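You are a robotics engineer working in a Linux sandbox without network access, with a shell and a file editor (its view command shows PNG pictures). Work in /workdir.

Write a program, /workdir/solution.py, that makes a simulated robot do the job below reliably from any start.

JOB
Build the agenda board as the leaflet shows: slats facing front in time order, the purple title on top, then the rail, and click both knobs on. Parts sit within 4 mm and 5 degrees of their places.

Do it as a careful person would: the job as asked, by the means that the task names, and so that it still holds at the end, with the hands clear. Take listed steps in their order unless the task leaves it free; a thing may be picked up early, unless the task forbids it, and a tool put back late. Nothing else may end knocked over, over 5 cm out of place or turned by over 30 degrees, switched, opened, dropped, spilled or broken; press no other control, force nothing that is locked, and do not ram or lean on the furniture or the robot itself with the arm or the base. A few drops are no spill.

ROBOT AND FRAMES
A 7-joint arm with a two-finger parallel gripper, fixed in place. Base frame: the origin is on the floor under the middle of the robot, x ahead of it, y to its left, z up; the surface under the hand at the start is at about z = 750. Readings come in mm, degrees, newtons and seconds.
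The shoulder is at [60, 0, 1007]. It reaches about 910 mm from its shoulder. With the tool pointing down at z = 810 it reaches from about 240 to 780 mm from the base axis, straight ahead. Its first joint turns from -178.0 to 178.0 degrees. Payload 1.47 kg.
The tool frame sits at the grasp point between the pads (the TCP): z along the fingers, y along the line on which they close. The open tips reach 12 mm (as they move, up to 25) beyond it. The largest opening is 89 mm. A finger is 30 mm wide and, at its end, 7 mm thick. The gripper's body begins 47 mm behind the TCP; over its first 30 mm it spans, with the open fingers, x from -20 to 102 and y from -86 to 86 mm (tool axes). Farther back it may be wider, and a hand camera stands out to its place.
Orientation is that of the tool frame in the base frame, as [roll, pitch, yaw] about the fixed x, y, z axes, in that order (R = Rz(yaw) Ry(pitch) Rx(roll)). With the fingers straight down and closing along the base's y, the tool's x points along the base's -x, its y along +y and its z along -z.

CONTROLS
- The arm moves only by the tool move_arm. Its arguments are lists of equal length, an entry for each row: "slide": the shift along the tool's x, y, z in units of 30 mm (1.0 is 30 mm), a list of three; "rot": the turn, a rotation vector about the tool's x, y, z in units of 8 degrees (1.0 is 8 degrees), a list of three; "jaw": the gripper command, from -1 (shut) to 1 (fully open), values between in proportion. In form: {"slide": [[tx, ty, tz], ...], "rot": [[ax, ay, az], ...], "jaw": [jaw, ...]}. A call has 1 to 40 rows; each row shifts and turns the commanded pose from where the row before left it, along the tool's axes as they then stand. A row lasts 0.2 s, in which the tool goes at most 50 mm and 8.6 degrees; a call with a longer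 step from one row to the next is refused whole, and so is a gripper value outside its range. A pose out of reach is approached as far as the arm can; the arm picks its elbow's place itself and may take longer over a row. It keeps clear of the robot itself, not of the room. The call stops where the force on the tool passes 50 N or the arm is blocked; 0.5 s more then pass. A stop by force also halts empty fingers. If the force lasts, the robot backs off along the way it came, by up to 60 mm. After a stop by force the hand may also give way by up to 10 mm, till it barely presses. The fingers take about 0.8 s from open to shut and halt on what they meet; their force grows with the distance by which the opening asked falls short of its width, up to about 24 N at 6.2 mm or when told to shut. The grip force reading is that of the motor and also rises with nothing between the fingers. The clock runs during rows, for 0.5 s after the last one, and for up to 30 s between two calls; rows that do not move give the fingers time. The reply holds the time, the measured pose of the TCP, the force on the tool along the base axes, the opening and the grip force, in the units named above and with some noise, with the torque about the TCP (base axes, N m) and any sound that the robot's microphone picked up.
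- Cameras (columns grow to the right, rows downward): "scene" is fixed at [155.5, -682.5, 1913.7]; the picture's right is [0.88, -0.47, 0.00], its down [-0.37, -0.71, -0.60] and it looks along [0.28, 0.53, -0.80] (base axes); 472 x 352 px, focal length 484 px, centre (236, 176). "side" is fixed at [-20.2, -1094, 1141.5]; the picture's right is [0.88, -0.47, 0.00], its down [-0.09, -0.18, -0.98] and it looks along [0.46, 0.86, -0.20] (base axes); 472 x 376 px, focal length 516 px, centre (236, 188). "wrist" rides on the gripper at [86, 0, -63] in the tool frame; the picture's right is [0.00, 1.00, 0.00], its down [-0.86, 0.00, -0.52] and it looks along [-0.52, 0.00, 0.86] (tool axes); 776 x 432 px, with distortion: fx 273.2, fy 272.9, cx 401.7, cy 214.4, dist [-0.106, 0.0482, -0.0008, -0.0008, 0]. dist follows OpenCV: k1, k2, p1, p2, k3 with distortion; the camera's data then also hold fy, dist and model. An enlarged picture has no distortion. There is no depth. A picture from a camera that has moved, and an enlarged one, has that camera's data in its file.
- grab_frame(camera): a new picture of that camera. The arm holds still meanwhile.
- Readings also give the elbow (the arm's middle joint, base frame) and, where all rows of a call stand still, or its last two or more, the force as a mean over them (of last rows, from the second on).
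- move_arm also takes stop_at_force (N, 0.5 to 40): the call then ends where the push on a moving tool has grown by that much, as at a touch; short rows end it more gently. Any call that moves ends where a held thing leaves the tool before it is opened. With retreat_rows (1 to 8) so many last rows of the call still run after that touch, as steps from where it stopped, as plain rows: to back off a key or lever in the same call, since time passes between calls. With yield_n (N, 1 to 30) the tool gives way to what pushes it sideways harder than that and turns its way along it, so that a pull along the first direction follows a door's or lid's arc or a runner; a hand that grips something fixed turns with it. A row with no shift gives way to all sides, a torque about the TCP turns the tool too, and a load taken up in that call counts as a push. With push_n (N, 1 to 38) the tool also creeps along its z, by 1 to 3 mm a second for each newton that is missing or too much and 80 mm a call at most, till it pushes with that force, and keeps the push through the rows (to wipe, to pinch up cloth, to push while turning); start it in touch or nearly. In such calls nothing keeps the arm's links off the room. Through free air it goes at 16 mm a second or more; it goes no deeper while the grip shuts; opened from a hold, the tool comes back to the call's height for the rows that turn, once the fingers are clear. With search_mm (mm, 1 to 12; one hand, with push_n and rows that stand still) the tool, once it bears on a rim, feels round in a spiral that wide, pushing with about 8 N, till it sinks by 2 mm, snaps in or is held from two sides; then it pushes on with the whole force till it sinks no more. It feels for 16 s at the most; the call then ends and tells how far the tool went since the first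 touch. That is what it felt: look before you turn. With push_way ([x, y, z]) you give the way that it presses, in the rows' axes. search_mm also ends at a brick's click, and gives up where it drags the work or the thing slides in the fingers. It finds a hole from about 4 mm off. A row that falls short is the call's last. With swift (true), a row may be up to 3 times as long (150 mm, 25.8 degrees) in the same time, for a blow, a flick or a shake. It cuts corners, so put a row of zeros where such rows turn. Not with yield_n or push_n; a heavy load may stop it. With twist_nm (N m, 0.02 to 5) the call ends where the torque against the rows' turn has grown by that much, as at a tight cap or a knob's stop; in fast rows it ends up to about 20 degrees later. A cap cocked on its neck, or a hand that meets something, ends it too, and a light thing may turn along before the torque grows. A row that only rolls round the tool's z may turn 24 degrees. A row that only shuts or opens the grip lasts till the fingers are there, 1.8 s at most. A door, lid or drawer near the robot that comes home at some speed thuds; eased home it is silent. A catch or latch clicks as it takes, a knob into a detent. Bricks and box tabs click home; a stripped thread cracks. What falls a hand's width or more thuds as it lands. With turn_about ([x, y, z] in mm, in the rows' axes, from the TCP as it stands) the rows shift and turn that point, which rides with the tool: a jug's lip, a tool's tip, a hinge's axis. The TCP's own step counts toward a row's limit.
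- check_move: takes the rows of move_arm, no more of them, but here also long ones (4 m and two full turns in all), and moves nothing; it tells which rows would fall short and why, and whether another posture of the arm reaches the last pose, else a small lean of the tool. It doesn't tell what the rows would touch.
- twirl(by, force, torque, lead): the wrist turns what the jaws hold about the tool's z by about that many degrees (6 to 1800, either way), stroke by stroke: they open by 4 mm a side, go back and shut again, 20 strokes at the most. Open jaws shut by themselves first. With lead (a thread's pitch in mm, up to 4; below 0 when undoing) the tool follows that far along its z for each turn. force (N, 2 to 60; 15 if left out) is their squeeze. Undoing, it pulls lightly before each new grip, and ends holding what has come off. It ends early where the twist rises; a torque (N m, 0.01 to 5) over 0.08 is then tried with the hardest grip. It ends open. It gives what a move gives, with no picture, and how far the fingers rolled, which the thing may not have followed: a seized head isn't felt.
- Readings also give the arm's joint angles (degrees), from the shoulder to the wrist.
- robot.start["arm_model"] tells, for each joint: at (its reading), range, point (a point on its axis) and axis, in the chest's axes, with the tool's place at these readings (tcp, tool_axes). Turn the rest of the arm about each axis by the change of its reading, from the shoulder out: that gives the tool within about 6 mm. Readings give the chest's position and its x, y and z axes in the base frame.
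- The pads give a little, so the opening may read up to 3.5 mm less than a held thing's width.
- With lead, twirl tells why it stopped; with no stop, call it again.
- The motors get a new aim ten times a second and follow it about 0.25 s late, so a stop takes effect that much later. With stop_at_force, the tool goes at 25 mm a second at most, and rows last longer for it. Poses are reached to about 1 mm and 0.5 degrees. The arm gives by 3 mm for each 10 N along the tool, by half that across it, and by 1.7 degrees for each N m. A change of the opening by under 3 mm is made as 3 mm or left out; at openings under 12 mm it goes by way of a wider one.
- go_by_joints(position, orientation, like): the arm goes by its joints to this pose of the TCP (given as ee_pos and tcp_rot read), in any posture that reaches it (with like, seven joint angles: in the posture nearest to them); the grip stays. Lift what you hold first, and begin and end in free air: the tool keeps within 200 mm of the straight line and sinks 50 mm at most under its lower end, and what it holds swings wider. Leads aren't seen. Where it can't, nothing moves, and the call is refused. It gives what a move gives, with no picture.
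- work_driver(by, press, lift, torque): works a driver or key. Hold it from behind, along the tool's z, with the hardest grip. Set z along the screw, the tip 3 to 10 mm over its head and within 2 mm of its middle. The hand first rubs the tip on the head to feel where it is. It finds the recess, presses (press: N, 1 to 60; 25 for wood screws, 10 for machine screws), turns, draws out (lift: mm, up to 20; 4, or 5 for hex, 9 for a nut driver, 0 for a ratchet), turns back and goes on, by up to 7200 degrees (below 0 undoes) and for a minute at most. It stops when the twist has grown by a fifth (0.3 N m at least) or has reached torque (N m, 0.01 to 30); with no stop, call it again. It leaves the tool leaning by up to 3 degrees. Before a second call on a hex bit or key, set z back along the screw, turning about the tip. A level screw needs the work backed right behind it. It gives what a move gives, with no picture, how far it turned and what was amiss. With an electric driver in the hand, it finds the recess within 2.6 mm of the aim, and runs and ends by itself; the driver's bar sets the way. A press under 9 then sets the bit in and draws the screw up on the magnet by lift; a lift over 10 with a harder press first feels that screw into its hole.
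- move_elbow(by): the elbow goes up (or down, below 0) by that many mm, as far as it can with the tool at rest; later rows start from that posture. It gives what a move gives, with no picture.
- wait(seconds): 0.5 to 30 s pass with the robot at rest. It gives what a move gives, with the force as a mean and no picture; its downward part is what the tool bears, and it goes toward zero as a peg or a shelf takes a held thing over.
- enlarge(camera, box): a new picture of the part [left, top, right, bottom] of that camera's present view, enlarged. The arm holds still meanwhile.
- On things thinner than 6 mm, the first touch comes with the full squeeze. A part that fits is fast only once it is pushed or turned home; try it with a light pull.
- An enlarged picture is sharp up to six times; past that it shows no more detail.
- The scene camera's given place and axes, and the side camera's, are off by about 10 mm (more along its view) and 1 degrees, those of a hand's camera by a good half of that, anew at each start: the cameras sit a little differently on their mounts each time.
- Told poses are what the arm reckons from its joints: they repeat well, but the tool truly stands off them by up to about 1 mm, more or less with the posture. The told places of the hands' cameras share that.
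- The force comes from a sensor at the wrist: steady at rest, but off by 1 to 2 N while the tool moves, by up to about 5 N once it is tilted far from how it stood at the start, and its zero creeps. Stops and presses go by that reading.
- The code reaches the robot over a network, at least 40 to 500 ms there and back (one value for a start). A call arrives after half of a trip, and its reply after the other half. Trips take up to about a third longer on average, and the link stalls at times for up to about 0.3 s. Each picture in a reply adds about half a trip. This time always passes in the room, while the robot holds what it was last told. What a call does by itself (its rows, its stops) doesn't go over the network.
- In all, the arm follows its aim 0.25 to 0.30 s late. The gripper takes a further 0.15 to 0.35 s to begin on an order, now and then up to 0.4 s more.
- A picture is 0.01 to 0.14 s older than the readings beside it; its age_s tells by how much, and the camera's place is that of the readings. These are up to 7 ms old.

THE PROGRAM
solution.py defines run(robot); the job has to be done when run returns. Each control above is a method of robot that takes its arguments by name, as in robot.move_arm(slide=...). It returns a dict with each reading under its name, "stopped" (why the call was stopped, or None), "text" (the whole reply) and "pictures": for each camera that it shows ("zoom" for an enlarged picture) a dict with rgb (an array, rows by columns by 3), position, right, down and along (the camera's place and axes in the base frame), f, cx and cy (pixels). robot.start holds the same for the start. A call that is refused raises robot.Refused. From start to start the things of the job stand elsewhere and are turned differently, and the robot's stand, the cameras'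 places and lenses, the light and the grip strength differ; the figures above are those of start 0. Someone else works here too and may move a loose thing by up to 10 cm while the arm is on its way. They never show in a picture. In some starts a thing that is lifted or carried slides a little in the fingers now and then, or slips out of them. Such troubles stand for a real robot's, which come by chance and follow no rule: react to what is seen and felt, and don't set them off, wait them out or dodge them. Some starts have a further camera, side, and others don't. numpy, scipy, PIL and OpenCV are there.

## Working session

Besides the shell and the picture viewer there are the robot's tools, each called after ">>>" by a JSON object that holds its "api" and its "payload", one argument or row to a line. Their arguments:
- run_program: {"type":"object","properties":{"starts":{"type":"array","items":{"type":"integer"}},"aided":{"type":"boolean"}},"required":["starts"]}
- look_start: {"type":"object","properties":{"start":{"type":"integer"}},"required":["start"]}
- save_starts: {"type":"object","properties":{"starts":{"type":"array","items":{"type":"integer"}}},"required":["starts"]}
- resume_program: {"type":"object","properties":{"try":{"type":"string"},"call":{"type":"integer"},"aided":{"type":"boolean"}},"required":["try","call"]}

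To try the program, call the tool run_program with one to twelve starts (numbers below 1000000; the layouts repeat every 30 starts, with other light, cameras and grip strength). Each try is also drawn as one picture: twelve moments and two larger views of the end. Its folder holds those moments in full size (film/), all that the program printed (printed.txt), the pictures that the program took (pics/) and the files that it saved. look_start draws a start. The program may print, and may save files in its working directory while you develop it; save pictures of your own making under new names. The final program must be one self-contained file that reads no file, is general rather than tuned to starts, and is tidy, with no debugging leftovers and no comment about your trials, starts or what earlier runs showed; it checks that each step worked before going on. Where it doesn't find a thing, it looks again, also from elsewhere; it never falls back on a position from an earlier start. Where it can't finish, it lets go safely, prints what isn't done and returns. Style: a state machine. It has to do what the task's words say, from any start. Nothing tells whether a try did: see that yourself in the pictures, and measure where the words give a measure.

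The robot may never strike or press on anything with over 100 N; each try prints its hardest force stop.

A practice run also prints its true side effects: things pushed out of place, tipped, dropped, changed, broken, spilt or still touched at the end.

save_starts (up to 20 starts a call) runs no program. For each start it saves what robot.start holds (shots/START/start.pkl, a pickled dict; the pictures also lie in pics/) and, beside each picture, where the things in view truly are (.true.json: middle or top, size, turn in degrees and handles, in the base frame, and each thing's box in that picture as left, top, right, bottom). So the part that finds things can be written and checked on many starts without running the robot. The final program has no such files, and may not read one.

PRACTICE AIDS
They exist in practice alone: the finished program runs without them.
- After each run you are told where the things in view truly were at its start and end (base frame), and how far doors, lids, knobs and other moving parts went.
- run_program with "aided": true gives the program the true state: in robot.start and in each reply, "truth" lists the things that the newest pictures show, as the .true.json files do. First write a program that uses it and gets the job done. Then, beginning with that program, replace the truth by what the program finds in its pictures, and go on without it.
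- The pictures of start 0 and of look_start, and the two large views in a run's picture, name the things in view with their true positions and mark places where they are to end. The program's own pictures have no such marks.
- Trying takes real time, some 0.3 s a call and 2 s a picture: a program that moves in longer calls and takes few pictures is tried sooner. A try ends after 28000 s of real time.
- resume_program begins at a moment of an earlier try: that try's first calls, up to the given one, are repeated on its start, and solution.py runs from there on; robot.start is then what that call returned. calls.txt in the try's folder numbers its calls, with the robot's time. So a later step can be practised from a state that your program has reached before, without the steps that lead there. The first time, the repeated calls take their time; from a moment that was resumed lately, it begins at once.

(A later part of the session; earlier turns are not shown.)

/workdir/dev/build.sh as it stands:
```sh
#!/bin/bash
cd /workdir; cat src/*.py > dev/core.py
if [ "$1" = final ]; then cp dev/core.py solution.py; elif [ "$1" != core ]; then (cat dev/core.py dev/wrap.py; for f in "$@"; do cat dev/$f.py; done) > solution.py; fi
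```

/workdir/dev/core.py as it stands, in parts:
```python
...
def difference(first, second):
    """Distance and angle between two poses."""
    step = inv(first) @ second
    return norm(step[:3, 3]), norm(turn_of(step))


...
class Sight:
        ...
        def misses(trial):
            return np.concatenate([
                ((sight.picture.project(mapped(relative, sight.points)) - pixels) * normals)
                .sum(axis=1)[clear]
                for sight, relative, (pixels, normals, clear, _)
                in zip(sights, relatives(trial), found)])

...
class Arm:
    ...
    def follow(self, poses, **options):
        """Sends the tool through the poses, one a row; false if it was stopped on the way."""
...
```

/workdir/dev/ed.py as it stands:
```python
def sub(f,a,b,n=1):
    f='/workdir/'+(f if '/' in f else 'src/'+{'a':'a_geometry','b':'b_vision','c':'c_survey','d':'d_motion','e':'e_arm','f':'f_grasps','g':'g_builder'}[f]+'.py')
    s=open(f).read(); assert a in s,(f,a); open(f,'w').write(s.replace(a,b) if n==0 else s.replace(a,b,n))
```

>>> {"api": "run_program", "payload": {
  "starts": [27,9,14,5,18,23,12,21]
}}

```text
start 27: the program ran to its end; ended at 977 s after 423 calls; force stops 0; side effects: none; picture: runs/034_start27/film.png
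truly, at the start (base frame, mm): agenda plinth middle [555.0, 60.0, 768.0], turned -8.0 degrees; grooved post middle [743.0, -77.0, 864.0], turned -56.0 degrees; grooved post middle [777.0, -127.0, 864.0], turned 124.0 degrees; blue slat middle [544.0, 285.0, 768.0], turned -66.0 degrees; teal slat middle [638.0, 325.0, 768.0], turned -66.0 degrees; green slat middle [482.0, 258.0, 768.0], turned -66.0 degrees; yellow slat middle [576.0, 298.0, 768.0], turned -66.0 degrees; orange slat middle [451.0, 244.0, 768.0], turned -66.0 degrees; red slat middle [607.0, 312.0, 768.0], turned -66.0 degrees; purple slat middle [513.0, 271.0, 768.0], turned -66.0 degrees; top rail middle [404.0, -160.0, 768.0], turned -69.0 degrees; black knob middle [589.0, -232.0, 763.0], turned 115.0 degrees; black knob middle [645.0, -232.0, 763.0], turned -170.0 degrees; rail rest middle [404.0, -160.0, 757.0], turned -69.0 degrees; slat rack middle [544.0, 285.0, 757.0], turned -66.0 degrees
truly, at the end (base frame, mm): agenda plinth middle [555.0, 60.0, 768.0], turned -8.0 degrees; grooved post middle [450.0, 76.0, 866.0], turned -8.0 degrees; grooved post middle [660.0, 45.0, 866.0], turned 172.0 degrees; blue slat middle [554.0, 61.0, 798.0], turned -8.0 degrees; teal slat middle [556.0, 60.0, 822.0], turned -8.0 degrees; green slat middle [556.0, 60.0, 846.0], turned -8.0 degrees; yellow slat middle [573.0, 296.0, 768.0], turned -67.0 degrees; orange slat middle [449.0, 243.0, 768.0], turned -67.0 degrees; red slat middle [604.0, 311.0, 768.0], turned -67.0 degrees; purple slat middle [511.0, 271.0, 768.0], turned -67.0 degrees; top rail middle [404.0, -160.0, 768.0], turned -69.0 degrees; black knob middle [589.0, -232.0, 763.0], turned 115.0 degrees; black knob middle [645.0,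 -232.0, 763.0], turned -170.0 degrees; rail rest middle [404.0, -160.0, 757.0], turned -69.0 degrees; post block middle [760.0, -102.0, 768.0], turned -56.0 degrees; slat rack middle [542.0, 284.0, 757.0], turned -67.0 degrees
CARRY: injected drop
SET_DOWN: the arm was stopped on its way
CARRY: injected drop
CARRY: injected drop
Not done: yellow, orange, red, purple, rail, knob, knob

start 9: the program ran to its end; ended at 737 s after 330 calls; force stops 0; side effects: none; picture: runs/034_start9/film.png
truly, at the start (base frame, mm): agenda plinth middle [423.0, 35.0, 768.0], turned -161.0 degrees; grooved post middle [632.0, 3.0, 864.0], turned -61.0 degrees; grooved post middle [661.0, -49.0, 864.0], turned 119.0 degrees; blue slat middle [558.0, 377.0, 768.0], turned -78.0 degrees; teal slat middle [658.0, 398.0, 768.0], turned -78.0 degrees; green slat middle [491.0, 364.0, 768.0], turned -78.0 degrees; yellow slat middle [591.0, 384.0, 768.0], turned -78.0 degrees; orange slat middle [458.0, 357.0, 768.0], turned -78.0 degrees; red slat middle [624.0, 391.0, 768.0], turned -78.0 degrees; purple slat middle [524.0, 370.0, 768.0], turned -78.0 degrees; top rail middle [548.0, -266.0, 768.0], turned -91.0 degrees; black knob middle [695.0, -249.0, 763.0], turned 80.0 degrees; black knob middle [765.0, -204.0, 763.0], turned 102.0 degrees; slat rack middle [558.0, 377.0, 757.0], turned -78.0 degrees
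truly, at the end (base frame, mm): agenda plinth middle [423.0, 35.0, 768.0], turned -161.0 degrees; grooved post middle [323.0, 0.0, 866.0], turned 19.0 degrees; grooved post middle [523.0, 69.0, 866.0], turned -161.0 degrees; blue slat middle [422.0, 35.0, 798.0], turned -161.0 degrees; teal slat middle [424.0, 35.0, 822.0], turned -161.0 degrees; green slat middle [424.0, 35.0, 846.0], turned -161.0 degrees; yellow slat middle [591.0, 384.0, 768.0], turned -78.0 degrees; orange slat middle [457.0, 357.0, 768.0], turned -78.0 degrees; red slat middle [624.0, 391.0, 768.0], turned -78.0 degrees; purple slat middle [525.0, 370.0, 768.0], turned -78.0 degrees; top rail middle [548.0, -266.0, 768.0], turned -91.0 degrees; black knob middle [695.0, -249.0, 763.0], turned 80.0 degrees; black knob middle [765.0, -204.0, 763.0], turned 102.0 degrees
CARRY: injected drop
CARRY: injected drop
CARRY: injected drop
Not done: yellow, orange, red, purple, rail, knob, knob

start 14: the program ran to its end; ended at 662 s after 297 calls; force stops 0; side effects: none; picture: runs/034_start14/film.png
truly, at the start (base frame, mm): agenda plinth middle [507.0, 232.0, 768.0], turned 61.0 degrees; grooved post middle [720.0, 10.0, 864.0], turned -84.0 degrees; grooved post middle [726.0, -49.0, 864.0], turned 96.0 degrees; blue slat middle [492.0, 528.0, 768.0], turned -88.0 degrees; teal slat middle [594.0, 532.0, 768.0], turned -88.0 degrees; green slat middle [424.0, 525.0, 768.0], turned -88.0 degrees; yellow slat middle [526.0, 529.0, 768.0], turned -88.0 degrees; orange slat middle [390.0, 523.0, 768.0], turned -88.0 degrees; red slat middle [560.0, 531.0, 768.0], turned -88.0 degrees; purple slat middle [458.0, 526.0, 768.0], turned -88.0 degrees; top rail middle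 [559.0, -108.0, 768.0], turned -93.0 degrees; black knob middle [695.0, -121.0, 763.0], turned -66.0 degrees; black knob middle [691.0, -213.0, 763.0], turned 100.0 degrees; slat rack middle [492.0, 528.0, 757.0], turned -88.0 degrees
truly, at the end (base frame, mm): agenda plinth middle [507.0, 232.0, 768.0], turned 61.0 degrees; grooved post middle [456.0, 139.0, 866.0], turned 61.0 degrees; grooved post middle [558.0, 325.0, 866.0], turned -119.0 degrees; blue slat middle [508.0, 233.0, 798.0], turned 61.0 degrees; teal slat middle [508.0, 232.0, 822.0], turned 61.0 degrees; green slat middle [507.0, 232.0, 846.0], turned 61.0 degrees; yellow slat middle [525.0, 529.0, 768.0], turned -87.0 degrees; orange slat middle [389.0, 523.0, 768.0], turned -87.0 degrees; red slat middle [558.0, 530.0, 768.0], turned -87.0 degrees; purple slat middle [457.0, 526.0, 768.0], turned -88.0 degrees; top rail middle [559.0, -108.0, 768.0], turned -93.0 degrees; black knob middle [695.0, -121.0, 763.0], turned -66.0 degrees; black knob middle [691.0, -213.0, 763.0], turned 100.0 degrees; post block middle [723.0, -20.0, 768.0], turned -84.0 degrees; rail rest middle [559.0, -108.0, 757.0], turned -93.0 degrees
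CARRY: injected drop
CARRY: injected drop
CARRY: injected drop
Not done: yellow, orange, red, purple, rail, knob, knob

start 5: the program ran to its end; ended at 948 s after 359 calls; force stops 0; side effects: none; picture: runs/034_start5/film.png
truly, at the start (base frame, mm): agenda plinth middle [483.0, 118.0, 768.0], turned 134.0 degrees; grooved post middle [683.0, -11.0, 864.0], turned -55.0 degrees; grooved post middle [717.0, -60.0, 864.0], turned 125.0 degrees; blue slat middle [618.0, 388.0, 768.0], turned -90.0 degrees; teal slat middle [720.0, 388.0, 768.0], turned -90.0 degrees; green slat middle [550.0, 388.0, 768.0], turned -90.0 degrees; yellow slat middle [652.0, 388.0, 768.0], turned -90.0 degrees; orange slat middle [516.0, 388.0, 768.0], turned -90.0 degrees; red slat middle [686.0, 388.0, 768.0], turned -90.0 degrees; purple slat middle [584.0, 388.0, 768.0], turned -90.0 degrees; top rail middle [524.0, -188.0, 768.0], turned -113.0 degrees; black knob middle [775.0, -135.0, 763.0], turned -8.0 degrees; black knob middle [708.0, -223.0, 763.0], turned 102.0 degrees; rail rest middle [524.0, -188.0, 757.0], turned -113.0 degrees
truly, at the end (base frame, mm): agenda plinth middle [483.0, 118.0, 768.0], turned 134.0 degrees; grooved post middle [410.0, 195.0, 866.0], turned -46.0 degrees; grooved post middle [556.0, 42.0, 866.0], turned 134.0 degrees; blue slat middle [483.0, 118.0, 798.0], turned 134.0 degrees; teal slat middle [483.0, 118.0, 822.0], turned 134.0 degrees; green slat middle [484.0, 118.0, 846.0], turned 134.0 degrees; yellow slat middle [651.0, 388.0, 768.0], turned -90.0 degrees; orange slat middle [515.0, 388.0, 768.0], turned -90.0 degrees; red slat middle [685.0, 388.0, 768.0], turned -90.0 degrees; purple slat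 middle [583.0, 387.0, 768.0], turned -90.0 degrees; top rail middle [524.0, -188.0, 768.0], turned -113.0 degrees; black knob middle [775.0, -135.0, 763.0], turned -8.0 degrees; black knob middle [708.0, -223.0, 763.0], turned 102.0 degrees; slat rack middle [617.0, 388.0, 757.0], turned -90.0 degrees; post block middle [700.0, -36.0, 768.0], turned -55.0 degrees
CARRY: injected drop
CARRY: injected drop
CARRY: injected drop
Not done: yellow, orange, red, purple, rail, knob, knob

start 18: the program ran to its end; ended at 562 s after 252 calls; force stops 0; side effects: none; picture: runs/034_start18/film.png
truly, at the start (base frame, mm): agenda plinth middle [616.0, 261.0, 768.0], turned -12.0 degrees; grooved post middle [749.0, 10.0, 864.0], turned -85.0 degrees; grooved post middle [755.0, -50.0, 864.0], turned 95.0 degrees; blue slat middle [500.0, 484.0, 768.0], turned -84.0 degrees; teal slat middle [601.0, 494.0, 768.0], turned -84.0 degrees; green slat middle [432.0, 478.0, 768.0], turned -84.0 degrees; yellow slat middle [533.0, 488.0, 768.0], turned -84.0 degrees; orange slat middle [398.0, 474.0, 768.0], turned -84.0 degrees; red slat middle [567.0, 491.0, 768.0], turned -84.0 degrees; purple slat middle [466.0, 481.0, 768.0], turned -84.0 degrees; top rail middle [483.0, -17.0, 768.0], turned -74.0 degrees; black knob middle [580.0, -8.0, 763.0], turned 122.0 degrees; black knob middle [543.0, -195.0, 763.0], turned 124.0 degrees; rail rest middle [483.0, -17.0, 757.0], turned -74.0 degrees
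truly, at the end (base frame, mm): agenda plinth middle [616.0, 261.0, 768.0], turned -12.0 degrees; grooved post middle [512.0, 282.0, 866.0], turned -12.0 degrees; grooved post middle [720.0, 239.0, 866.0], turned 168.0 degrees; blue slat middle [617.0, 261.0, 798.0], turned -12.0 degrees; teal slat middle [617.0, 261.0, 822.0], turned -12.0 degrees; green slat middle [617.0, 261.0, 846.0], turned -12.0 degrees; yellow slat middle [533.0, 488.0, 768.0], turned -84.0 degrees; orange slat middle [398.0, 474.0, 768.0], turned -84.0 degrees; red slat middle [567.0, 491.0, 768.0], turned -84.0 degrees; purple slat middle [465.0, 481.0, 768.0], turned -84.0 degrees; top rail middle [483.0, -17.0, 768.0], turned -74.0 degrees; black knob middle [580.0, -8.0, 763.0], turned 122.0 degrees; black knob middle [543.0, -195.0, 763.0], turned 124.0 degrees; rail rest middle [483.0, -17.0, 757.0], turned -74.0 degrees; post block middle [752.0, -20.0, 768.0], turned -85.0 degrees
CARRY: injected drop
CARRY: injected drop
CARRY: injected drop
Not done: yellow, orange, red, purple, rail, knob, knob

start 23: the program ran to its end; ended at 952 s after 372 calls; force stops 0; side effects: none; picture: runs/034_start23/film.png
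truly, at the start (base frame, mm): agenda plinth middle [545.0, 135.0, 768.0], turned 147.0 degrees; grooved post middle [653.0, -46.0, 864.0], turned -121.0 degrees; grooved post middle [622.0, -98.0, 864.0], turned 59.0 degrees; blue slat middle [521.0, 437.0, 768.0], turned -93.0 degrees; teal slat middle [623.0, 432.0, 768.0], turned -93.0 degrees; green slat middle [454.0, 441.0, 768.0], turned -93.0 degrees; yellow slat middle [555.0, 436.0, 768.0], turned -93.0 degrees; orange slat middle [420.0, 442.0, 768.0], turned -93.0 degrees; red slat middle [589.0, 434.0, 768.0], turned -93.0 degrees; purple slat middle [488.0, 439.0, 768.0], turned -93.0 degrees; top rail middle [510.0, -189.0, 768.0], turned -84.0 degrees; black knob middle [621.0, -215.0, 763.0], turned 104.0 degrees; black knob middle [580.0, -266.0, 763.0], turned 171.0 degrees; rail rest middle [510.0, -189.0, 757.0], turned -84.0 degrees; post block middle [637.0, -72.0, 768.0], turned -121.0 degrees
truly, at the end (base frame, mm): agenda plinth middle [545.0, 135.0, 768.0], turned 147.0 degrees; grooved post middle [634.0, 77.0, 866.0], turned 147.0 degrees; grooved post middle [457.0, 193.0, 866.0], turned -33.0 degrees; blue slat middle [545.0, 135.0, 798.0], turned 147.0 degrees; teal slat middle [546.0, 135.0, 822.0], turned 147.0 degrees; green slat middle [546.0, 135.0, 846.0], turned 147.0 degrees; yellow slat middle [557.0, 436.0, 768.0], turned -93.0 degrees; orange slat middle [421.0, 442.0, 768.0], turned -93.0 degrees; red slat middle [591.0, 434.0, 768.0], turned -93.0 degrees; purple slat middle [490.0, 439.0, 768.0], turned -92.0 degrees; top rail middle [510.0, -189.0, 768.0], turned -84.0 degrees; black knob middle [621.0, -215.0, 763.0], turned 104.0 degrees; black knob middle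 [580.0, -266.0, 763.0], turned 171.0 degrees; agenda board leaflet middle [835.0, 256.0, 883.0], turned -88.0 degrees; slat rack middle [523.0, 437.0, 757.0], turned -93.0 degrees; post block middle [637.0, -72.0, 768.0], turned -121.0 degrees
CARRY: injected drop
CARRY: injected drop
CARRY: injected drop
Not done: yellow, orange, red, purple, rail, knob, knob

start 12: the program ran to its end; ended at 961 s after 423 calls; force stops 0; side effects: none; picture: runs/034_start12/film.png
truly, at the start (base frame, mm): agenda plinth middle [584.0, 53.0, 768.0], turned 146.0 degrees; grooved post middle [816.0, -168.0, 864.0], turned -124.0 degrees; grooved post middle [782.0, -217.0, 864.0], turned 56.0 degrees; blue slat middle [614.0, 303.0, 768.0], turned -88.0 degrees; teal slat middle [716.0, 306.0, 768.0], turned -88.0 degrees; green slat middle [546.0, 301.0, 768.0], turned -88.0 degrees; yellow slat middle [648.0, 304.0, 768.0], turned -88.0 degrees; orange slat middle [512.0, 300.0, 768.0], turned -88.0 degrees; red slat middle [682.0, 305.0, 768.0], turned -88.0 degrees; purple slat middle [580.0, 302.0, 768.0], turned -88.0 degrees; top rail middle [489.0, -212.0, 768.0], turned -97.0 degrees; black knob middle [589.0, -253.0, 763.0], turned 86.0 degrees; black knob middle [665.0, -393.0, 763.0], turned 1.0 degrees; rail rest middle [489.0, -212.0, 757.0], turned -97.0 degrees; post block middle [799.0, -192.0, 768.0], turned -124.0 degrees; agenda board leaflet middle [883.0, 106.0, 883.0], turned -86.0 degrees
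truly, at the end (base frame, mm): agenda plinth middle [584.0, 53.0, 768.0], turned 146.0 degrees; grooved post middle [496.0, 112.0, 866.0], turned -34.0 degrees; grooved post middle [673.0, -5.0, 866.0], turned 146.0 degrees; blue slat middle [585.0, 53.0, 798.0], turned 146.0 degrees; teal slat middle [585.0, 53.0, 822.0], turned 147.0 degrees; green slat middle [585.0, 53.0, 846.0], turned 146.0 degrees; yellow slat middle [649.0, 304.0, 768.0], turned -88.0 degrees; orange slat middle [513.0, 300.0, 768.0], turned -88.0 degrees; red slat middle [683.0, 305.0, 768.0], turned -88.0 degrees; purple slat middle [581.0, 303.0, 768.0], turned -88.0 degrees; top rail middle [489.0, -212.0, 768.0], turned -97.0 degrees; black knob middle [589.0, -253.0, 763.0], turned 86.0 degrees; black knob middle [665.0, -393.0, 763.0], turned 1.0 degrees; slat rack middle [615.0, 303.0, 757.0], turned -88.0 degrees; agenda board leaflet middle [883.0, 106.0, 883.0], turned -86.0 degrees
CARRY: injected drop
CARRY: injected drop
INSERT: the teal stopped short of its place
INSERT: the teal stopped short of its place
INSERT: the teal stopped short of its place
CARRY: injected drop
Not done: yellow, orange, red, purple, rail, knob, knob

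start 21: the program ran to its end; ended at 495 s after 228 calls; force stops 0; side effects: none; picture: runs/034_start21/film.png
truly, at the start (base frame, mm): agenda plinth middle [677.0, 113.0, 768.0], turned 165.0 degrees; grooved post middle [709.0, -90.0, 864.0], turned -111.0 degrees; grooved post middle [688.0, -146.0, 864.0], turned 69.0 degrees; blue slat middle [589.0, 363.0, 768.0], turned -96.0 degrees; teal slat middle [690.0, 352.0, 768.0], turned -96.0 degrees; green slat middle [521.0, 371.0, 768.0], turned -96.0 degrees; yellow slat middle [623.0, 359.0, 768.0], turned -96.0 degrees; orange slat middle [488.0, 374.0, 768.0], turned -96.0 degrees; red slat middle [657.0, 356.0, 768.0], turned -96.0 degrees; purple slat middle [555.0, 367.0, 768.0], turned -96.0 degrees; top rail middle [533.0, -108.0, 768.0], turned -120.0 degrees; black knob middle [797.0, -216.0, 763.0], turned -35.0 degrees; black knob middle [724.0, -296.0, 763.0], turned 26.0 degrees; rail rest middle [533.0, -108.0, 757.0], turned -120.0 degrees; post block middle [699.0, -118.0, 768.0], turned -111.0 degrees
truly, at the end (base frame, mm): agenda plinth middle [677.0, 113.0, 768.0], turned 165.0 degrees; grooved post middle [780.0, 86.0, 866.0], turned 165.0 degrees; grooved post middle [575.0, 140.0, 866.0], turned -15.0 degrees; blue slat middle [677.0, 112.0, 798.0], turned 165.0 degrees; teal slat middle [677.0, 113.0, 822.0], turned 165.0 degrees; green slat middle [678.0, 113.0, 846.0], turned 165.0 degrees; yellow slat middle [623.0, 359.0, 768.0], turned -96.0 degrees; orange slat middle [488.0, 374.0, 768.0], turned -96.0 degrees; red slat middle [657.0, 355.0, 768.0], turned -96.0 degrees; purple slat middle [555.0, 367.0, 768.0], turned -96.0 degrees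; top rail middle [533.0, -108.0, 768.0], turned -120.0 degrees; black knob middle [797.0, -216.0, 763.0], turned -35.0 degrees; black knob middle [724.0, -296.0, 763.0], turned 26.0 degrees; slat rack middle [589.0, 363.0, 757.0], turned -96.0 degrees; agenda board leaflet middle [973.0, 328.0, 883.0], turned -90.0 degrees; post block middle [699.0, -118.0, 768.0], turned -111.0 degrees
CARRY: injected drop
CARRY: injected drop
CARRY: injected drop
Not done: yellow, orange, red, purple, rail, knob, knob
```

```bash
cd /workdir; f(){ grep -v '^  contrast\|^  print' | sed -E 's/ e\[[^]]*\]//' | grep -v 'enlarge\|grab_frame' | cut -c1-220; }; grep -B14 -A6 'stopped on its way' runs/034_start27/log.txt | f; echo; awk '/DROPPED teal/{f=1} f' runs/034_start12/log.txt | awk '/OUTCOME ok teal/{f=1} f' | f | head -75; cd dev; python scan.py '034_*' | tr '|' '\n' | grep -i post
```

```text
   #133 302.6 move12  [479.5, 389.8, 827.3] [178.4, -8.2, 114.2] F[1.1, 0.4, -0.3] w35.6 j[31, 27, 11, 107, 4, 43, -76]  
  L086_SLAT sup 1.00 d [ 0.04 -0.48 -0.  ] r [-0.   -0.    0.06] at [491.7  391.89 764.7 ] r[ 91.65  -6.93 -66.11] 0.1s
   #135 305.1 move8 4 [478.3, 390.0, 793.4] [178.5, -8.1, 114.3] F[0.9, 0.6, -0.4] w35.6 j[31, 30, 11, 108, 3, 39, -76]  
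   #136 307.0 move6 3 [478.5, 390.2, 785.7] [178.4, -8.1, 114.3] F[0.9, 0.3, -0.4] w35.6 j[31, 31, 11, 108, 3, 38, -76]  
   #137 308.2 move1  [478.5, 390.2, 785.8] [178.4, -8.2, 114.3] F[1.0, 0.4, -0.2] w24.0 j[31, 31, 11, 108, 3, 38, -76]  
   #138 310.3 move7 12 [478.2, 389.7, 819.6] [178.5, -8.1, 114.3] F[1.0, 0.5, -0.9] w24.0 j[30, 28, 11, 107, 3, 42, -76]  
== GAUGE blue call 138 real 446
  L087_SLAT sup 1.00 d [-0.25 -0.22 -0.  ] r [0.01 0.   0.  ] at [491.08 390.93 798.5 ] r[ 91.51  -7.03 -66.1 ] 0.1s
== SET_DOWN blue call 139 real 447
  route [array([ 556.,  129., 1029.]), array([ 556.,   59., 1029.])] 0.2s
   #140 312.9 move17  [503.9, 304.9, 888.1] [178.9, -10.5, 74.4] F[1.0, 0.8, -0.7] w0.0 j[29, 13, 4, 118, 8, 42, -47]  stopped in row 6: the held thing left the tool; the commanded pose is 
!! TROUBLE SET_DOWN the arm was stopped on its way
== RECOVER blue call 140 real 449
   #141 314.6 move1  [504.3, 305.0, 887.7] [178.9, -10.5, 74.4] F[0.8, 0.8, -0.5] w36.0 j[29, 13, 4, 117, 8, 42, -47]  
   #142 315.5 move1  [504.0, 304.7, 898.2] [178.9, -10.5, 74.4] F[0.9, 0.4, -0.6] w36.0 j[28, 12, 4, 117, 8, 43, -47]  
== SURVEY blue call 142 real 450
   #143 317.1 move1  [503.9, 304.8, 898.0] [178.9, -10.5, 74.4] F[1.0, 0.3, -0.7] w88.8 j[28, 12, 4, 117, 8, 43, -47]  
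  route [array([ 430., -189., 1163.])] 0.1s

OUTCOME ok teal
== CARRY teal call 254 real 779
  route [array([ 609.,   60., 1041.]), array([ 600.,   43., 1015.])] 0.1s
   #255 602.5 move2  [607.5, 60.1, 1041.7] [89.1, 0.6, -9.8] F[-0.4, -1.6, -1.2] w4.9 j[42, 55, -21, 61, -59, 119, 25]  
   #256 606.3 move15  [598.9, 43.2, 1015.7] [-179.7, -25.1, -33.7] F[-0.2, 0.1, -1.0] w4.9 j[24, -1, -14, 116, -23, 48, 57]  
== INSERT teal call 256 real 783
  L210_SLAT sup 1.00 d [0.15 0.39 0.  ] r [-0.    0.    0.07] at [583.85  53.29 983.21] r[ -0.06   0.12 146.46] 0.0s
  L211_POST sup 0.96 d [-1.06 -0.14 -0.02] r [-0.08  0.08 -0.03] at [671.25  -5.12 757.53] r[  0.11  -0.02 146.56] 0.0s
   #258 607.9 move3 4 [600.0, 41.2, 1002.5] [-179.8, -16.7, -33.7] F[-0.4, 0.3, -0.3] w4.9 j[23, 4, -15, 111, -12, 53, 48]  
   #259 609.0 move2  [600.1, 41.6, 1003.9] [-179.8, -16.7, -33.7] F[-0.3, 0.3, -0.6] w4.9 j[23, 3, -15, 111, -12, 53, 48]  
   #260 610.7 move5 3.5 [599.8, 42.0, 993.6] [-179.8, -16.7, -33.7] F[0.2, 0.3, -0.6] w4.9 j[23, 4, -15, 112, -13, 52, 48]  
   #261 611.8 move2 3.5 [601.7, 40.3, 994.1] [-179.8, -16.7, -33.7] F[-0.2, 0.3, -0.4] w4.9 j[23, 4, -15, 112, -12, 52, 48]  
   #262 614.2 move11 3.5 [598.7, 42.9, 983.9] [-179.6, -24.5, -33.8] F[-0.3, 0.3, -0.4] w4.9 j[24, 1, -15, 120, -24, 43, 58]  stopped in row 9: the force on the tool changed by as much as was aske
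!! TROUBLE INSERT the teal stopped short of its place
== RECOVER teal call 262 real 789
   #263 615.3 move2  [598.1, 43.8, 1015.9] [-180.0, -24.8, -33.6] F[-0.1, 0.0, -1.0] w4.9 j[24, -1, -14, 116, -23, 48, 57]  
== GAUGE teal call 263 real 790
  L212_SLAT sup 0.94 d [-0.23 -0.18 -0.  ] r [-0.14 -0.   -0.04] at [582.9   54.55 983.51] r[  0.27  -0.19 146.56] 0.0s
OUTCOME ok teal
== CARRY teal call 264 real 790
  route [array([ 599.,   43., 1015.])] 0.0s
   #265 616.5 move1  [597.8, 44.3, 1016.6] [-179.7, -26.6, -33.8] F[-0.1, 0.1, -0.7] w4.9 j[24, -2, -14, 118, -26, 47, 59]  
== INSERT teal call 265 real 791
  L213_SLAT sup 0.90 d [-0.03 -0.09  0.  ] r [-0.06  0.   -0.05] at [583.51  54.46 983.54] r[  0.11   1.55 146.52] 0.1s
  L214_POST sup 0.97 d [-0.81  0.32  0.2 ] r [-0.06  0.07 -0.05] at [671.52  -4.58 757.75] r[  0.08  -0.03 146.54] 0.1s
   #267 618.3 move3 4 [599.6, 41.8, 1004.1] [-179.4, -18.5, -33.8] F[0.0, 0.3, -0.2] w4.9 j[23, 2, -15, 113, -14, 51, 50]  
   #268 619.4 move2  [599.2, 42.9, 1001.2] [-179.4, -18.5, -33.8] F[-0.2, 0.3, -0.2] w4.9 j[23, 2, -15, 113, -14, 51, 50]  
   #269 621.0 move5 3.5 [599.5, 42.9, 990.8] [-179.4, -18.4, -33.8] F[-0.1, 0.1, -0.4] w4.9 j[23, 3, -15, 114, -15, 50, 50]  
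   #270 622.1 move2 3.5 [601.6, 41.2, 991.1] [-179.4, -18.5, -33.8] F[-0.3, 0.1, -0.6] w4.9 j[23, 3, -15, 114, -14, 49, 50]  
   #271 624.4 move11 3.5 [599.7, 43.3, 983.3] [-179.6, -25.0, -33.8] F[-0.3, 0.2, -0.8] w4.9 j[24, 1, -15, 120, -24, 43, 59]  stopped in row 8: the force on the tool changed by as much as was aske
!! TROUBLE INSERT the teal stopped short of its place
== RECOVER teal call 271 real 798
   #272 625.5 move2  [597.3, 44.4, 1016.5] [-179.5, -25.6, -33.8] F[-0.2, 0.2, -0.8] w4.9 j[24, -1, -14, 117, -24, 47, 58]  
== GAUGE teal call 272 real 798
  L215_SLAT sup 0.84 d [-0.03 -0.19  0.  ] r [-0.04  0.   -0.  ] at [582.67  54.94 983.61] r[  0.01   0.59 146.55] 0.2s
OUTCOME ok teal
== CARRY teal call 273 real 799
  route [array([ 600.,   43., 1016.])] 0.0s
   #274 626.7 move1  [596.8, 44.2, 1016.4] [-179.4, -29.2, -33.9] F[-0.2, -0.1, -0.9] w4.9 j[24, -3, -13, 120, -30, 44, 63]  
   #275 628.0 move3  [596.9, 44.1, 1016.4] [-179.4, -29.2, -33.9] F[-0.2, 0.0, -0.6] w4.9 j[24, -3, -13, 120, -30, 45, 63]  
== INSERT teal call 275 real 801
  L216_SLAT sup 0.90 d [ 0.06 -0.17  0.  ] r [-0.02 -0.   -0.01] at [583.97  53.6  982.18] r[ -0.02   4.11 146.5 ] 0.1s
  L217_POST sup 0.90 d [-0.8   0.26  0.11] r [-0.07  0.07 -0.07] at [671.53  -4.71 757.66] r[  0.1   -0.02 146.52] 0.2s
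   #277 629.9 move3 4 [599.2, 42.6, 1004.3] [-179.3, -21.4, -33.9] F[-0.1, 0.1, -0.4] w4.9 j[24, 1, -15, 115, -18, 49, 53]  
   #278 631.0 move2  [597.8, 43.4, 997.5] [-179.4, -21.3, -33.9] F[-0.3, 0.2, -0.4] w4.9 j[24, 1, -14, 116, -18, 48, 54]  
   #279 632.6 move5 3.5 [598.8, 42.4, 987.7] [-179.4, -21.4, -33.9] F[-0.3, 0.2, -0.4] w4.9 j[23, 2, -15, 117, -19, 46, 54]  
   #280 633.7 move2 3.5 [601.4, 41.1, 987.8] [-179.3, -21.4, -33.9] F[-0.2, 0.1, -0.4] w4.9 j[23, 2, -15, 117, -18, 46, 54]  
   #281 636.6 move11 3.5 [597.7, 43.8, 969.5] [-179.4, -29.0, -33.8] F[0.1, 0.1, -0.7] w4.9 j[24, 1, -14, 124, -32, 38, 66]  
   #282 640.9 move26 5 [601.3, 42.4, 888.0] [-179.4, -28.9, -33.9] F[-3.5, 1.8, 0.3] w4.9 j[23, 9, -16, 128, -39, 26, 74]  stopped in row 18: the force on the tool changed by as much as was ask
   #283 643.5 move10 9 [600.8, 43.4, 853.6] [-179.7, -28.8, -33.8] F[-2.7, 1.0, 0.0] w4.9 j[24, 14, -17, 128, -42, 22, 79]  stopped in row 9: the force on the tool changed by as much as was aske
!! TROUBLE INSERT the teal stopped short of its place
== RECOVER teal call 283 real 814
   #284 645.7 move8  [592.9, 49.5, 1013.1] [-179.6, -28.8, -33.7] F[-0.4, -0.1, -1.0] w4.9 j[24, -3, -12, 120, -29, 45, 63]  
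== SET_DOWN teal call 284 real 816
  route [array([ 548.,   94., 1066.]), array([380., 299., 882.]), array([380., 299., 832.])] 0.3s
   #285 647.6 move3  [541.6, 101.2, 1058.9] [-179.6, -28.8, -33.8] F[-0.1, 0.1, -0.8] w4.9 j[28, -11, -6, 121, -30, 56, 69]  
   #286 651.5 move16  [384.5, 298.4, 860.0] [177.5, -22.9, 90.8] F[-0.2, 0.6, 0.4] w4.9 j[99, -7, -61, 146, 27, 23, -76]  
   #287 652.6 move2  [387.2, 296.3, 809.4] [177.4, -22.9, 90.7] F[-0.1, 0.9, 0.2] w4.9 j[101, 12, -61, 143, 64, 28, -105]  
   #288 653.9 move3  [386.4, 296.2, 809.8] [177.5, -22.9, 90.7] F[-0.1, 0.9, 0.3] w4.9 j[101, 12, -61, 143, 64, 28, -105]  
   #289 655.2 move3  [380.5, 297.9, 831.9] [-179.7, -24.9, 90.0] F[-0.1, 0.7, 0.2] w4.9 j[104, 4, -65, 144, 53, 29, -97]  
== GAUGE teal call 289 real 823
  L218_SLAT sup 0.71 d [-0.4   0.19  0.  ] r [ 0.19  0.   -0.12] at [380.91 279.08 798.92] r[ -0.03  -0.08 -89.61] 0.1s
  L219_SLAT sup 0.71 d [0.   0.1  1.18] r [ 0.15 -0.   -0.08] at [380.81 279.48 797.74] r[  0.    -0.08 -89.65] 0.0s
  L220_SLAT sup 0.75 d [-1.14 -0.66  0.  ] r [ 0.11 -0.    0.06] at [379.93 278.76 799.86] r[ -0.42  -0.11 -89.98] 0.1s
   #291 657.1 move4 4 [379.5, 298.6, 816.9] [-179.8, -24.9, 89.6] F[0.1, 0.7, 0.3] w4.9 j[101, 9, -61, 143, 62, 30, -103]  
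   #292 659.9 move9 5 [380.1, 298.9, 779.9] [180.0, -25.5, 89.8] F[0.3, 1.2, 1.6] w4.9 j[94, 19, -55, 141, 78, 34, -116]  stopped in row 9: the force on the tool changed by as much as was aske
   #293 661.1 move1  [379.7, 298.4, 779.7] [179.8, -25.0, 89.8] F[0.0, 0.8, 0.8] w18.1 j[95, 19, -55, 141, 78, 34, -116]  
   #294 662.3 move2  [379.7, 298.9, 811.2] [-179.9, -24.9, 89.7] F[0.2, 1.1, 0.9] w18.1 j[100, 10, -60, 143, 65, 31, -105]  
== FIND teal call 294 real 829
  route [array([ 450.,   50., 1150.])] 0.0s
   #295 665.5 move12  [448.6, 49.9, 1149.8] [-179.9, -20.3, 0.0] F[0.0, 0.6, -0.6] w18.1 j[29, -33, -14, 122, -14, 70, 18]  
   #296 666.8 go_b0  [450.1, 50.4, 1150.1] [179.8, -19.8, 0.3] F[-0.4, 0.3, -0.1] w18.1 j[7, -31, 2, 122, -2, 69, 9]  
   #297 668.5 move1  [450.5, 49.6, 1150.3] [179.9, -19.8, 0.3] F[-0.2, 0.4, -0.2] w88.8 j[7, -31, 1, 122, -2, 69, 9]  
  route [array([ 430.,  235., 1068.])] 0.0s
   #298 670.6 move7  [430.2, 235.3, 1067.3] [179.8, -2.6, 32.5] F[-0.9, 0.6, 0.3] w88.8 j[20, -10, 12, 112, 2, 76, -2]  
034_start18 elbow4 CHECK post:L025 d[1,2,-4] r[0,0,0] 
```

```bash
cd /workdir; grep -rhoE "stopped in row [0-9]+: .{0,260}" runs/00*/printed.txt runs/00*/log.txt runs/*/calls.txt 2>/dev/null | sed -E 's/[0-9]+/N/g' | sort | uniq -c | sort -rn | head; sed -n 255,266p runs/034_start12/calls.txt | cut -c1-400; awk '/DROPPED teal/{f=1} f' runs/034_start12/log.txt | grep -v '^  contrast\|^  print' | sed -E 's/ e\[[^]]*\]//' | grep -B22 -m1 'OUTCOME ok teal' | cut -c1-200
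```

```text
      1 stopped in row N: the force on the tool changed by as much as was asked; the commanded pose now lies on the row's line, as far along as the tool got [N.N, -N.N, N.N] [N.N, N.N, N.N] N.N [-N.N, N.N, N.N, N.N, N.N, N.N, N.N]
      1 stopped in row N: the force on the tool changed by as much as was asked; the commanded pose now lies on the row's line, as far along as the tool got [N.N, -N.N, N.N] [N.N, -N.N, N.N] N.N [-N.N, -N.N, N.N, N.N, N.N, N.N, N.N]
      1 stopped in row N: the force on the tool changed by as much as was asked; the commanded pose now lies on the row's line, as far along as the tool got [-N.N, N.N, N.N] [N.N, -N.N, N.N] N.N [N.N, N.N, -N.N, N.N, -N.N, N.N, N.N]
      1 stopped in row N: the force on the tool changed by as much as was asked; the commanded pose now lies on the row's line, as far along as the tool got [-N.N, -N.N, -N.N] [N.N, -N.N, N.N] N.N [-N.N, -N.N, N.N, N.N, N.N, N.N, N.N]
      1 stopped in row N: the force on the tool changed by as much as was asked; the commanded pose now lies on the row's line, as far along as the tool got [-N.N, -N.N, -N.N] [N.N, -N.N, -N.N] N.N [-N.N, -N.N, N.N, N.N, N.N, N.N, N.N]
      1 stopped in row N: the force on the tool changed by as much as was asked; the commanded pose now lies on the ro
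255 602.5 s move_arm
256 606.3 s move_arm
257 606.5 s enlarge
258 607.9 s move_arm
259 609.0 s move_arm
260 610.7 s move_arm
261 611.8 s move_arm
262 614.2 s move_arm
263 615.3 s move_arm
264 615.5 s enlarge
265 616.5 s move_arm
266 616.7 s enlarge
  L201_SLAT sup 0.71 d [ 0.01 -0.    0.01] r [-0.05  0.01  0.  ] at [576.79  45.98 957.17] r[ 91.25  -0.08 146.5 ] 2.8s
  L202_SLAT sup 0.98 d [-0.05 -0.06 -0.05] r [-0.  0.  0.] at [576.86  46.   957.12] r[ 91.25  -0.08 146.5 ] 0.1s
  L203_SLAT sup 0.46 d [-0.    0.15 -0.16] r [-0.  0.  0.] at [576.71  45.85 957.01] r[ 91.25  -0.08 146.5 ] 0.3s
  L204_SLAT sup 0.42 d [ 4.22 -6.31  1.15] r [20.5  -0.2  -0.11] at [581.33  57.09 977.87] r[155.5   -0.18 146.45] 1.1s
  L205_SLAT sup 0.42 d [-0.02 -0.    0.  ] r [ 0. -0.  0.] at [581.35  57.08 977.88] r[155.5   -0.18 146.45] 0.9s
  L206_SLAT sup 0.33 d [-0.02  0.02  0.02] r [-0.  0.  0.] at [581.36  57.05 977.89] r[155.5   -0.18 146.45] 0.1s
  L207_SLAT sup 0.52 d [ 0.01  0.01 -0.01] r [-0.  0.  0.] at [581.34  57.08 977.87] r[155.5   -0.18 146.45] 0.1s
== PLAN teal call 246 real 763
   #247 grab_frame  (432, 776, 3) f273.2
  grasp [-18.   0.  32.] r[180. -25. 180.] lean 0 direct True
== PICK teal call 247 real 771
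   #248 590.7 move1  [566.5, 132.3, 1071.3] [179.9, -0.1, 14.4] F[-0.2, 0.4, -0.3] w18.1 j[19, 9, -5, 89, 1, 82, 0]  
  route [array([616., 106., 956.])] 0.0s
   #249 594.5 move15  [615.7, 106.1, 955.6] [89.2, 0.5, -8.7] F[-0.2, -1.8, -1.1] w18.1 j[41, 72, -19, 44, -56, 123, 27]  
   #250 enlarge [328, 54, 458, 323] (436, 776, 3) f428.7
  L208_SLAT sup 0.98 d [-0.39  2.53  0.91] r [-0.06 -0.13 -1.19] at [575.51  43.8  958.07] r[ 91.19  -0.21 145.31] 0.0s
   #251 597.7 move11 4 [608.7, 59.5, 956.9] [89.1, 0.6, -9.8] F[-0.5, -1.6, -1.0] w18.1 j[40, 62, -18, 60, -55, 117, 33]  
   #252 599.0 move1  [608.7, 59.6, 957.2] [89.1, 0.5, -9.8] F[-0.4, -1.8, -1.0] w4.9 j[40, 62, -18, 60, -55, 117, 33]  
   #253 601.1 move7 12 [608.5, 59.8, 992.2] [89.2, 0.6, -9.8] F[-0.4, -1.8, -1.4] w4.9 j[41, 59, -19, 61, -57, 118, 30]  
== GAUGE teal call 253 real 778
   #254 enlarge [324, 66, 453, 186] (436, 776, 3) f951.4
  L209_SLAT sup 1.00 d [-0.2  -0.09  0.  ] r [-0.24 -0.   -0.06] at [575.15  44.11 993.06] r[ 91.23  -0.37 145.31] 0.0s
OUTCOME ok teal
```

```bash
cd /workdir; for f in runs/034_*/log.txt; do grep -A12 '== INSERT post' $f | grep -E '^  L' | cut -c1-80 | awk '{printf "%s | ", $0} END{print ""}' | sed -E 's/ +/ /g; s/ at \[[^|]*//g; s/L[0-9]+_//g' | cut -c1-330; done; grep -c 'stopped in' runs/034_*/log.txt >/dev/null; for f in runs/034_*/log.txt; do awk '/== INSERT post/{f=1;n=0} /== RELEASE post/{f=0; printf "%d ", n} f&&/move/{n++}' $f; done; echo
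cd dev; cat > e2.py <<'E'
from ed import sub
sub('e','''                marks = np.array([(0, 0, 0, 1), (100, 0, 0, 1), (0, 100, 0, 1)]).T
                self.aim = way[norm((way - self.tool) @ marks, axis=(1, 2)).argmin()]
''','''                misses = way - self.tool
                self.aim = way[norm(misses[:, :3, :3], axis=(1, 2)).argmin()]
                self.aim[:3, 3] = way[norm(misses[:, :3, 3], axis=1).argmin(), :3, 3]
''')
sub('e','''        if difference(self.tool, goal)[0] > 2.5:
            self.follow([self.aim] * 3)
        if difference(self.tool, goal)[0] > 3:
''','''        if np.greater(difference(self.tool, goal), (2.5, 1.0)).any():
            self.follow([self.aim] * 3)
        if np.greater(difference(self.tool, goal), (3, 1.2)).any():
''')
E
PYTHONPATH=. python e2.py
```

```text
 POST sup 0.93 d [-0.54 0.23 0.07] r [0.08 0.01 0.06]| PLINTH sup 0.97 d [-0.69 -0.3 0.64] r [ 0.01 0.02 -0.07]| POST sup 0.91 d [ 0.13 -0.35 -0.21] r [-0.2 0.07 -0.12]| POST sup 0.88 d [-0.28 0.29 -0.04] r [ 0.08 0.04 -0.05]| PLINTH sup 0.98 d [-0.03 0.13 0.06] r [0. 0. 0.01]| POST sup 0.86 d [ 0.33 -0.03 0.13] r [-0.15 -0.15 -
 POST sup 0.80 d [-0.01 -0.16 -0.11] r [-0.08 -0.06 0.07]| PLINTH sup 0.72 d [ 0.51 -0.36 -0.4 ] r [ 0.01 0. -0.04]| POST sup 0.85 d [-0.1 0.53 0.19] r [-0.01 -0.03 -0.01]| POST sup 0.92 d [-0.6 -0.09 0.01] r [-0.05 -0.09 0.15]| PLINTH sup 0.99 d [0.57 0.03 0.88] r [ 0.01 -0.01 -0.06]| POST sup 0.91 d [0.18 0.16 0.21] r [0.1 0.1
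 POST sup 0.90 d [ 0.21 -0.4 0.82] r [ 0.16 -0.02 0.02]| PLINTH sup 0.94 d [0.74 0.23 0.07] r [ 0.01 0.01 -0.07]| POST sup 0.87 d [-0.12 -0. 0.19] r [ 0.09 -0.01 0.05]| POST sup 0.93 d [ 0.56 0.59 -0.64] r [-0.16 -0.12 0.08]| PLINTH sup 0.99 d [-0.08 -0.18 0.35] r [-0. -0.01 -0.09]| POST sup 0.90 d [-0.13 -0.09 -0.16] r [0.08 0.
 POST sup 0.86 d [ 0.02 -0.02 0.3 ] r [ 0.04 -0.14 -0.11]| PLINTH sup 0.95 d [-0.04 -0.77 0.19] r [0. 0. 0.05]| POST sup 0.85 d [ 0.09 -0.08 0.37] r [-0.2 0.11 -0.11]| POST sup 0.95 d [-0.66 0.51 0.29] r [-0.01 -0.03 -0.02]| PLINTH sup 1.00 d [0.2 0.07 0.44] r [-0. -0.01 0.05]| POST sup 0.93 d [ 0.07 -0.06 -0.3 ] r [-0.08 0.16 -
 POST sup 0.87 d [-0.06 -0.51 0.43] r [-0.04 -0.01 0.02]| PLINTH sup 0.94 d [-0.21 -0.04 0.13] r [ 0. 0. -0.06]| POST sup 0.83 d [ 0.3 -0.19 0.66] r [-0.3 -0.09 -0.01]| POST sup 0.91 d [-0.46 -0.08 -0.18] r [ 0.02 -0.05 0.05]| PLINTH sup 1.00 d [-0.54 0.11 0.38] r [-0. -0.01 -0.05]| POST sup 0.85 d [-0.27 -0.04 -0.09] r [-0.05 0
 POST sup 0.89 d [-0.04 -0.08 0.12] r [ 0.02 -0.04 -0.13]| PLINTH sup 0.98 d [-0.06 0.01 0.73] r [ 0.01 0.01 -0.04]| POST sup 0.89 d [ 0.06 -0.35 -0.16] r [0.03 0.08 0.16]| POST sup 0.92 d [0.18 0.32 2.47] r [ 0.36 -0.16 -0.11]| POST sup 0.91 d [-0.18 0.29 3.1 ] r [ 0.36 -0.07 -0.01]| POST sup 0.91 d [ 0.39 -0.25 1.67] r [ 0.17 
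 POST sup 0.84 d [ 1.07 -0.36 -0.61] r [-0.05 -0.17 -0.02]| PLINTH sup 1.00 d [-0.21 0.08 0.78] r [ 0.01 -0. -0.01]| POST sup 0.85 d [-0.09 0.05 0.29] r [0.08 0.28 0.01]| POST sup 0.91 d [0.23 0.6 0.04] r [ 0.03 -0. 0.02]| PLINTH sup 0.96 d [-0.56 -0.11 1.06] r [-0.02 -0.01 -0.01]| POST sup 0.87 d [-0.46 -0.04 0.04] r [-0.02 0.1
 POST sup 0.89 d [-0.1 0.27 -0.34] r [ 0.02 -0.01 0.04]| PLINTH sup 0.99 d [ 0.23 -0.25 0.46] r [-0.01 0.01 -0.02]| POST sup 0.76 d [ 0.59 -0.34 -0.14] r [0.02 0.33 0.04]| POST sup 0.76 d [ 0.86 -0.39 -0.47] r [0.01 0.24 0.01]| POST sup 0.94 d [-0.1 -0.07 0.06] r [ 0.06 -0.01 0.03]| PLINTH sup 0.98 d [0.13 0.56 0.84] r [-0. -0.0
4 3 3 3 3 3 4 2 2 3 4 3 3 4 3 4 
```

```bash
cd /workdir/dev; ./build.sh core; rm -rf ../tmp/src_034; cp -r ../src ../tmp/src_034; cat exp2.py exp3.py | cut -c1-200; head -30 t21.py | cut -c1-200; (timeout 280 python t11.py $(seq 0 14) > ../tmp/o1 & timeout 280 python t11.py $(seq 15 29) > ../tmp/o2; wait); cat ../tmp/o1 ../tmp/o2 | sed -E 's/eye\[[^]]*\] f[-0-9.]+//g' | grep '!\|worst\|drag' | cut -c1-250
```

```text
# ======================= dev experiment: repeated drops (mode by plinth position) =======================
_X = dict(n=0, rng=None, other=None, t=None)
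def _drop(self, tool, opening):
    self.travel(within_reach(tool))
    a = self.arm; side = toward(_X['rng'].uniform(0, 360)) * _X['rng'].uniform(0, _X['speed'])
    if self.kind is not KNOBS: side[:] = 0
    rows = np.array([pose(k * side) @ a.aim for k in (1, 2, 3)])
    steps = inv(np.array([a.aim, *rows[:-1]])) @ rows
    a._note(a.robot.move_arm(slide=(steps[:, :3, 3] / 30).tolist(), rot=[[0, 0, 0]] * 3, jaw=[2 * (a.width + opening) / FULL_OPENING - 1] * 3))
    a.aim = rows[-1]; a.follow([a.aim] * 4); a.follow([a.aim] * 4)
    _X['n'] += 1; log('DROPPED', _X['n'], self.step.name, _fmt(a.tool @ self.held))
    self.setbacks, self.failures = 0, []
    raise Trouble("injected drop")
_carry = Builder.carry
_ls = leaflet_steps
def leaflet_steps(p):
    s = _ls(p); return s[10:11] + s[:10]
def _carry2(self):
    if _X['rng'] is None: _X.update(rng=np.random.default_rng(int(abs(self.plinth[0, 3] * 1000))), speed=25, other=self.leads['knob'][0][:2, 3])
    log('OUTCOME ok', _X['n']); rng = _X['rng']
    if _X['n'] >= 5: return State.FINISH
    for _ in range(2000):
        p = np.array([rng.uniform(420, 640), rng.uniform(-300, 200), TABLE + rng.uniform(90, 250)])
        if self.plan_view.clearance(p[None])[0] > 55: break
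    _drop(self, aimed(p, azimuth(p) + rng.uniform(-60, 60), rng.uniform(-15, 55)), 12)
Builder.carry = _carry2
_find = Builder.find
def _find2(self):
    if _X['other'] is not None: self.leads['knob'][:] = [a for a in self.leads['knob'] if norm(a[:2, 3] - _X['other']) > 25]
    return _find(self)
Builder.find = _find2

# ======================= dev experiment: repeated drops (mode by plinth position) =======================
_X = dict(n=0, rng=None, other=None, t=None)
def _drop(self, tool, opening):
    self.travel(within_reach(tool))
    a = self.arm; side = toward(_X['rng'].uniform(0, 360)) * _X['rng'].uniform(0, _X['speed'])
    if self.kind is not KNOBS: side[:] = 0
    rows = np.array([pose(k * side) @ a.aim for k in (1, 2, 3)])
    steps = inv(np.array([a.aim, *rows[:-1]])) @ rows
    a._note(a.robot.move_arm(slide=(steps[:, :3, 3] / 30).tolist(), rot=[[0, 0, 0]] * 3, jaw=[2 * (a.width + opening) / FULL_OPENING - 1] * 3))
    a.aim = rows[-1]; a.follow([a.aim] * 4); a.follow([a.aim] * 4)
    _X['n'] += 1; log('DROPPED', _X['n'], self.step.name, _fmt(a.tool @ self.held))
    self.setbacks, self.failures = 0, []
    raise Trouble("injected drop")
_carry = Builder.carry
def _carry2(self):
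    if _X['rng'] is None: _X.update(rng=np.random.default_rng(int(abs(self.plinth[0, 3] * 1000))), speed=0, seen=set())
    rng, i = _X['rng'], self.steps.index(self.step)
    if i in _X['seen'] or self.step.name not in ('teal', 'yellow', 'red', 'rail'): return _carry(self)
    _X['seen'].add(i)
    place = self.placing(self.move.grasp)[0]
    at = self.plinth @ level(rng.uniform(-60, 60), rng.choice((-1, 1)) * rng.uniform(15, 100), POST_TOP + 35, rng.normal(0, 15)) @ level(yaw=bearing((inv(self.plinth) @ place)[:3, 0]))
    _drop(self, at @ inv(self.held), 10)
Builder.carry = _carry2
_finish = Builder.finish
def _finish2(self):
    st = self.step
    if st is not None and self.held is None and st.name in SLAT_HUES:
        log('OUTCOME failed', st.name); print('failed', st.name)
        rest = [s for s in self.steps if not s.done and s.name in SLAT_HUES]
        for s, seat in zip(rest[1:], [s.seat for s in rest]): s.seat = seat
        self.steps.remove(st); self.setbacks, self.troubled, self.failures = 0, None, []
        self.arm.rise_to(1040)
        return State.FIND
    return _finish(self)
Builder.finish = _finish2
_ls = leaflet_steps
def leaflet_steps(p): return _ls(p)[:10]
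# dry run: a stray part in a random place and stance
from t11 import *
near=int(sys.argv[2])>=100; what=sys.argv[1]; rng=np.random.default_rng(int(sys.argv[2]))
class S(B):
    def survey(s):
        if s.surveys: return State.FINISH
        B.survey(s); s.surveys=1
        k={'post':int(rng.integers(0,2)),'slat':int(rng.integers(2,9)),'rail':9,'knob':10}[what.split('_')[0]]
        for st in s.steps[:k]: st.done=True; s.leads[st.name].pop(0)
        s.steps=s.steps[:k+1] if what[:4]!='post' else s.steps[:2]
        name=s.step.name; src=s.leads[name].pop(0)
        stance={'post':lambda:UPRIGHT,'post_l':lambda:LYING_POSTS[rng.integers(4)],'slat':lambda:FLAT_SLATS[rng.integers(2)],'slat_u':lambda:UPENDED_SLAT,'slat_s':lambda:UPRIGHT,
                'rail':lambda:UPRIGHT,'knob':lambda:LYING_KNOB,'knob_c':lambda:TIPPED_KNOB,'knob_d':lambda:UPENDED_KNOB,'knob_u':lambda:UPRIGHT}[what]()
        for _ in range(500):
            f=rng.random(); p=f*src[:2,3]+(1-f)*s.plinth[:2,3]+rng.normal(0,25,2)
            at=level(*p,TABLE,rng.random()*360)@stance
            if near: at=s.plinth@level(*rng.uniform(-1,1,2)*(170,110),0,rng.normal(0,25)+180*rng.integers(2))@stance
            if s.plan_view.clearance(mapped(at,s.kind.shape.points)).min()>0 and gaps((at@s.kind.shape.boxes)[None],s.things())[0]>2: break
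        s.leads[name].insert(0,at); s.astray.add(name); s.notes.append(f'{name} at {at[:2,3]} {bearing(s.kind.shape.centre(at)[:3,0]):.0f} plinth {s.plinth[:2,3]} {bearing(s.plinth[:3,0]):.0f}')
        return State.FIND
for n in range(int(sys.argv[3]),30,int(sys.argv[4])):
    t=time.time(); r=Fake(n); b=S(r); r.b=b; b.L=layout(n); b.notes=[]; b.state=''; B.cur=b; b.run()
    print(n,f'{time.time()-t:.0f}s',*dict.fromkeys(b.notes),f'worst {r.worst:.0f} {r.where}' if r.worst<-2 else '',flush=True)
```

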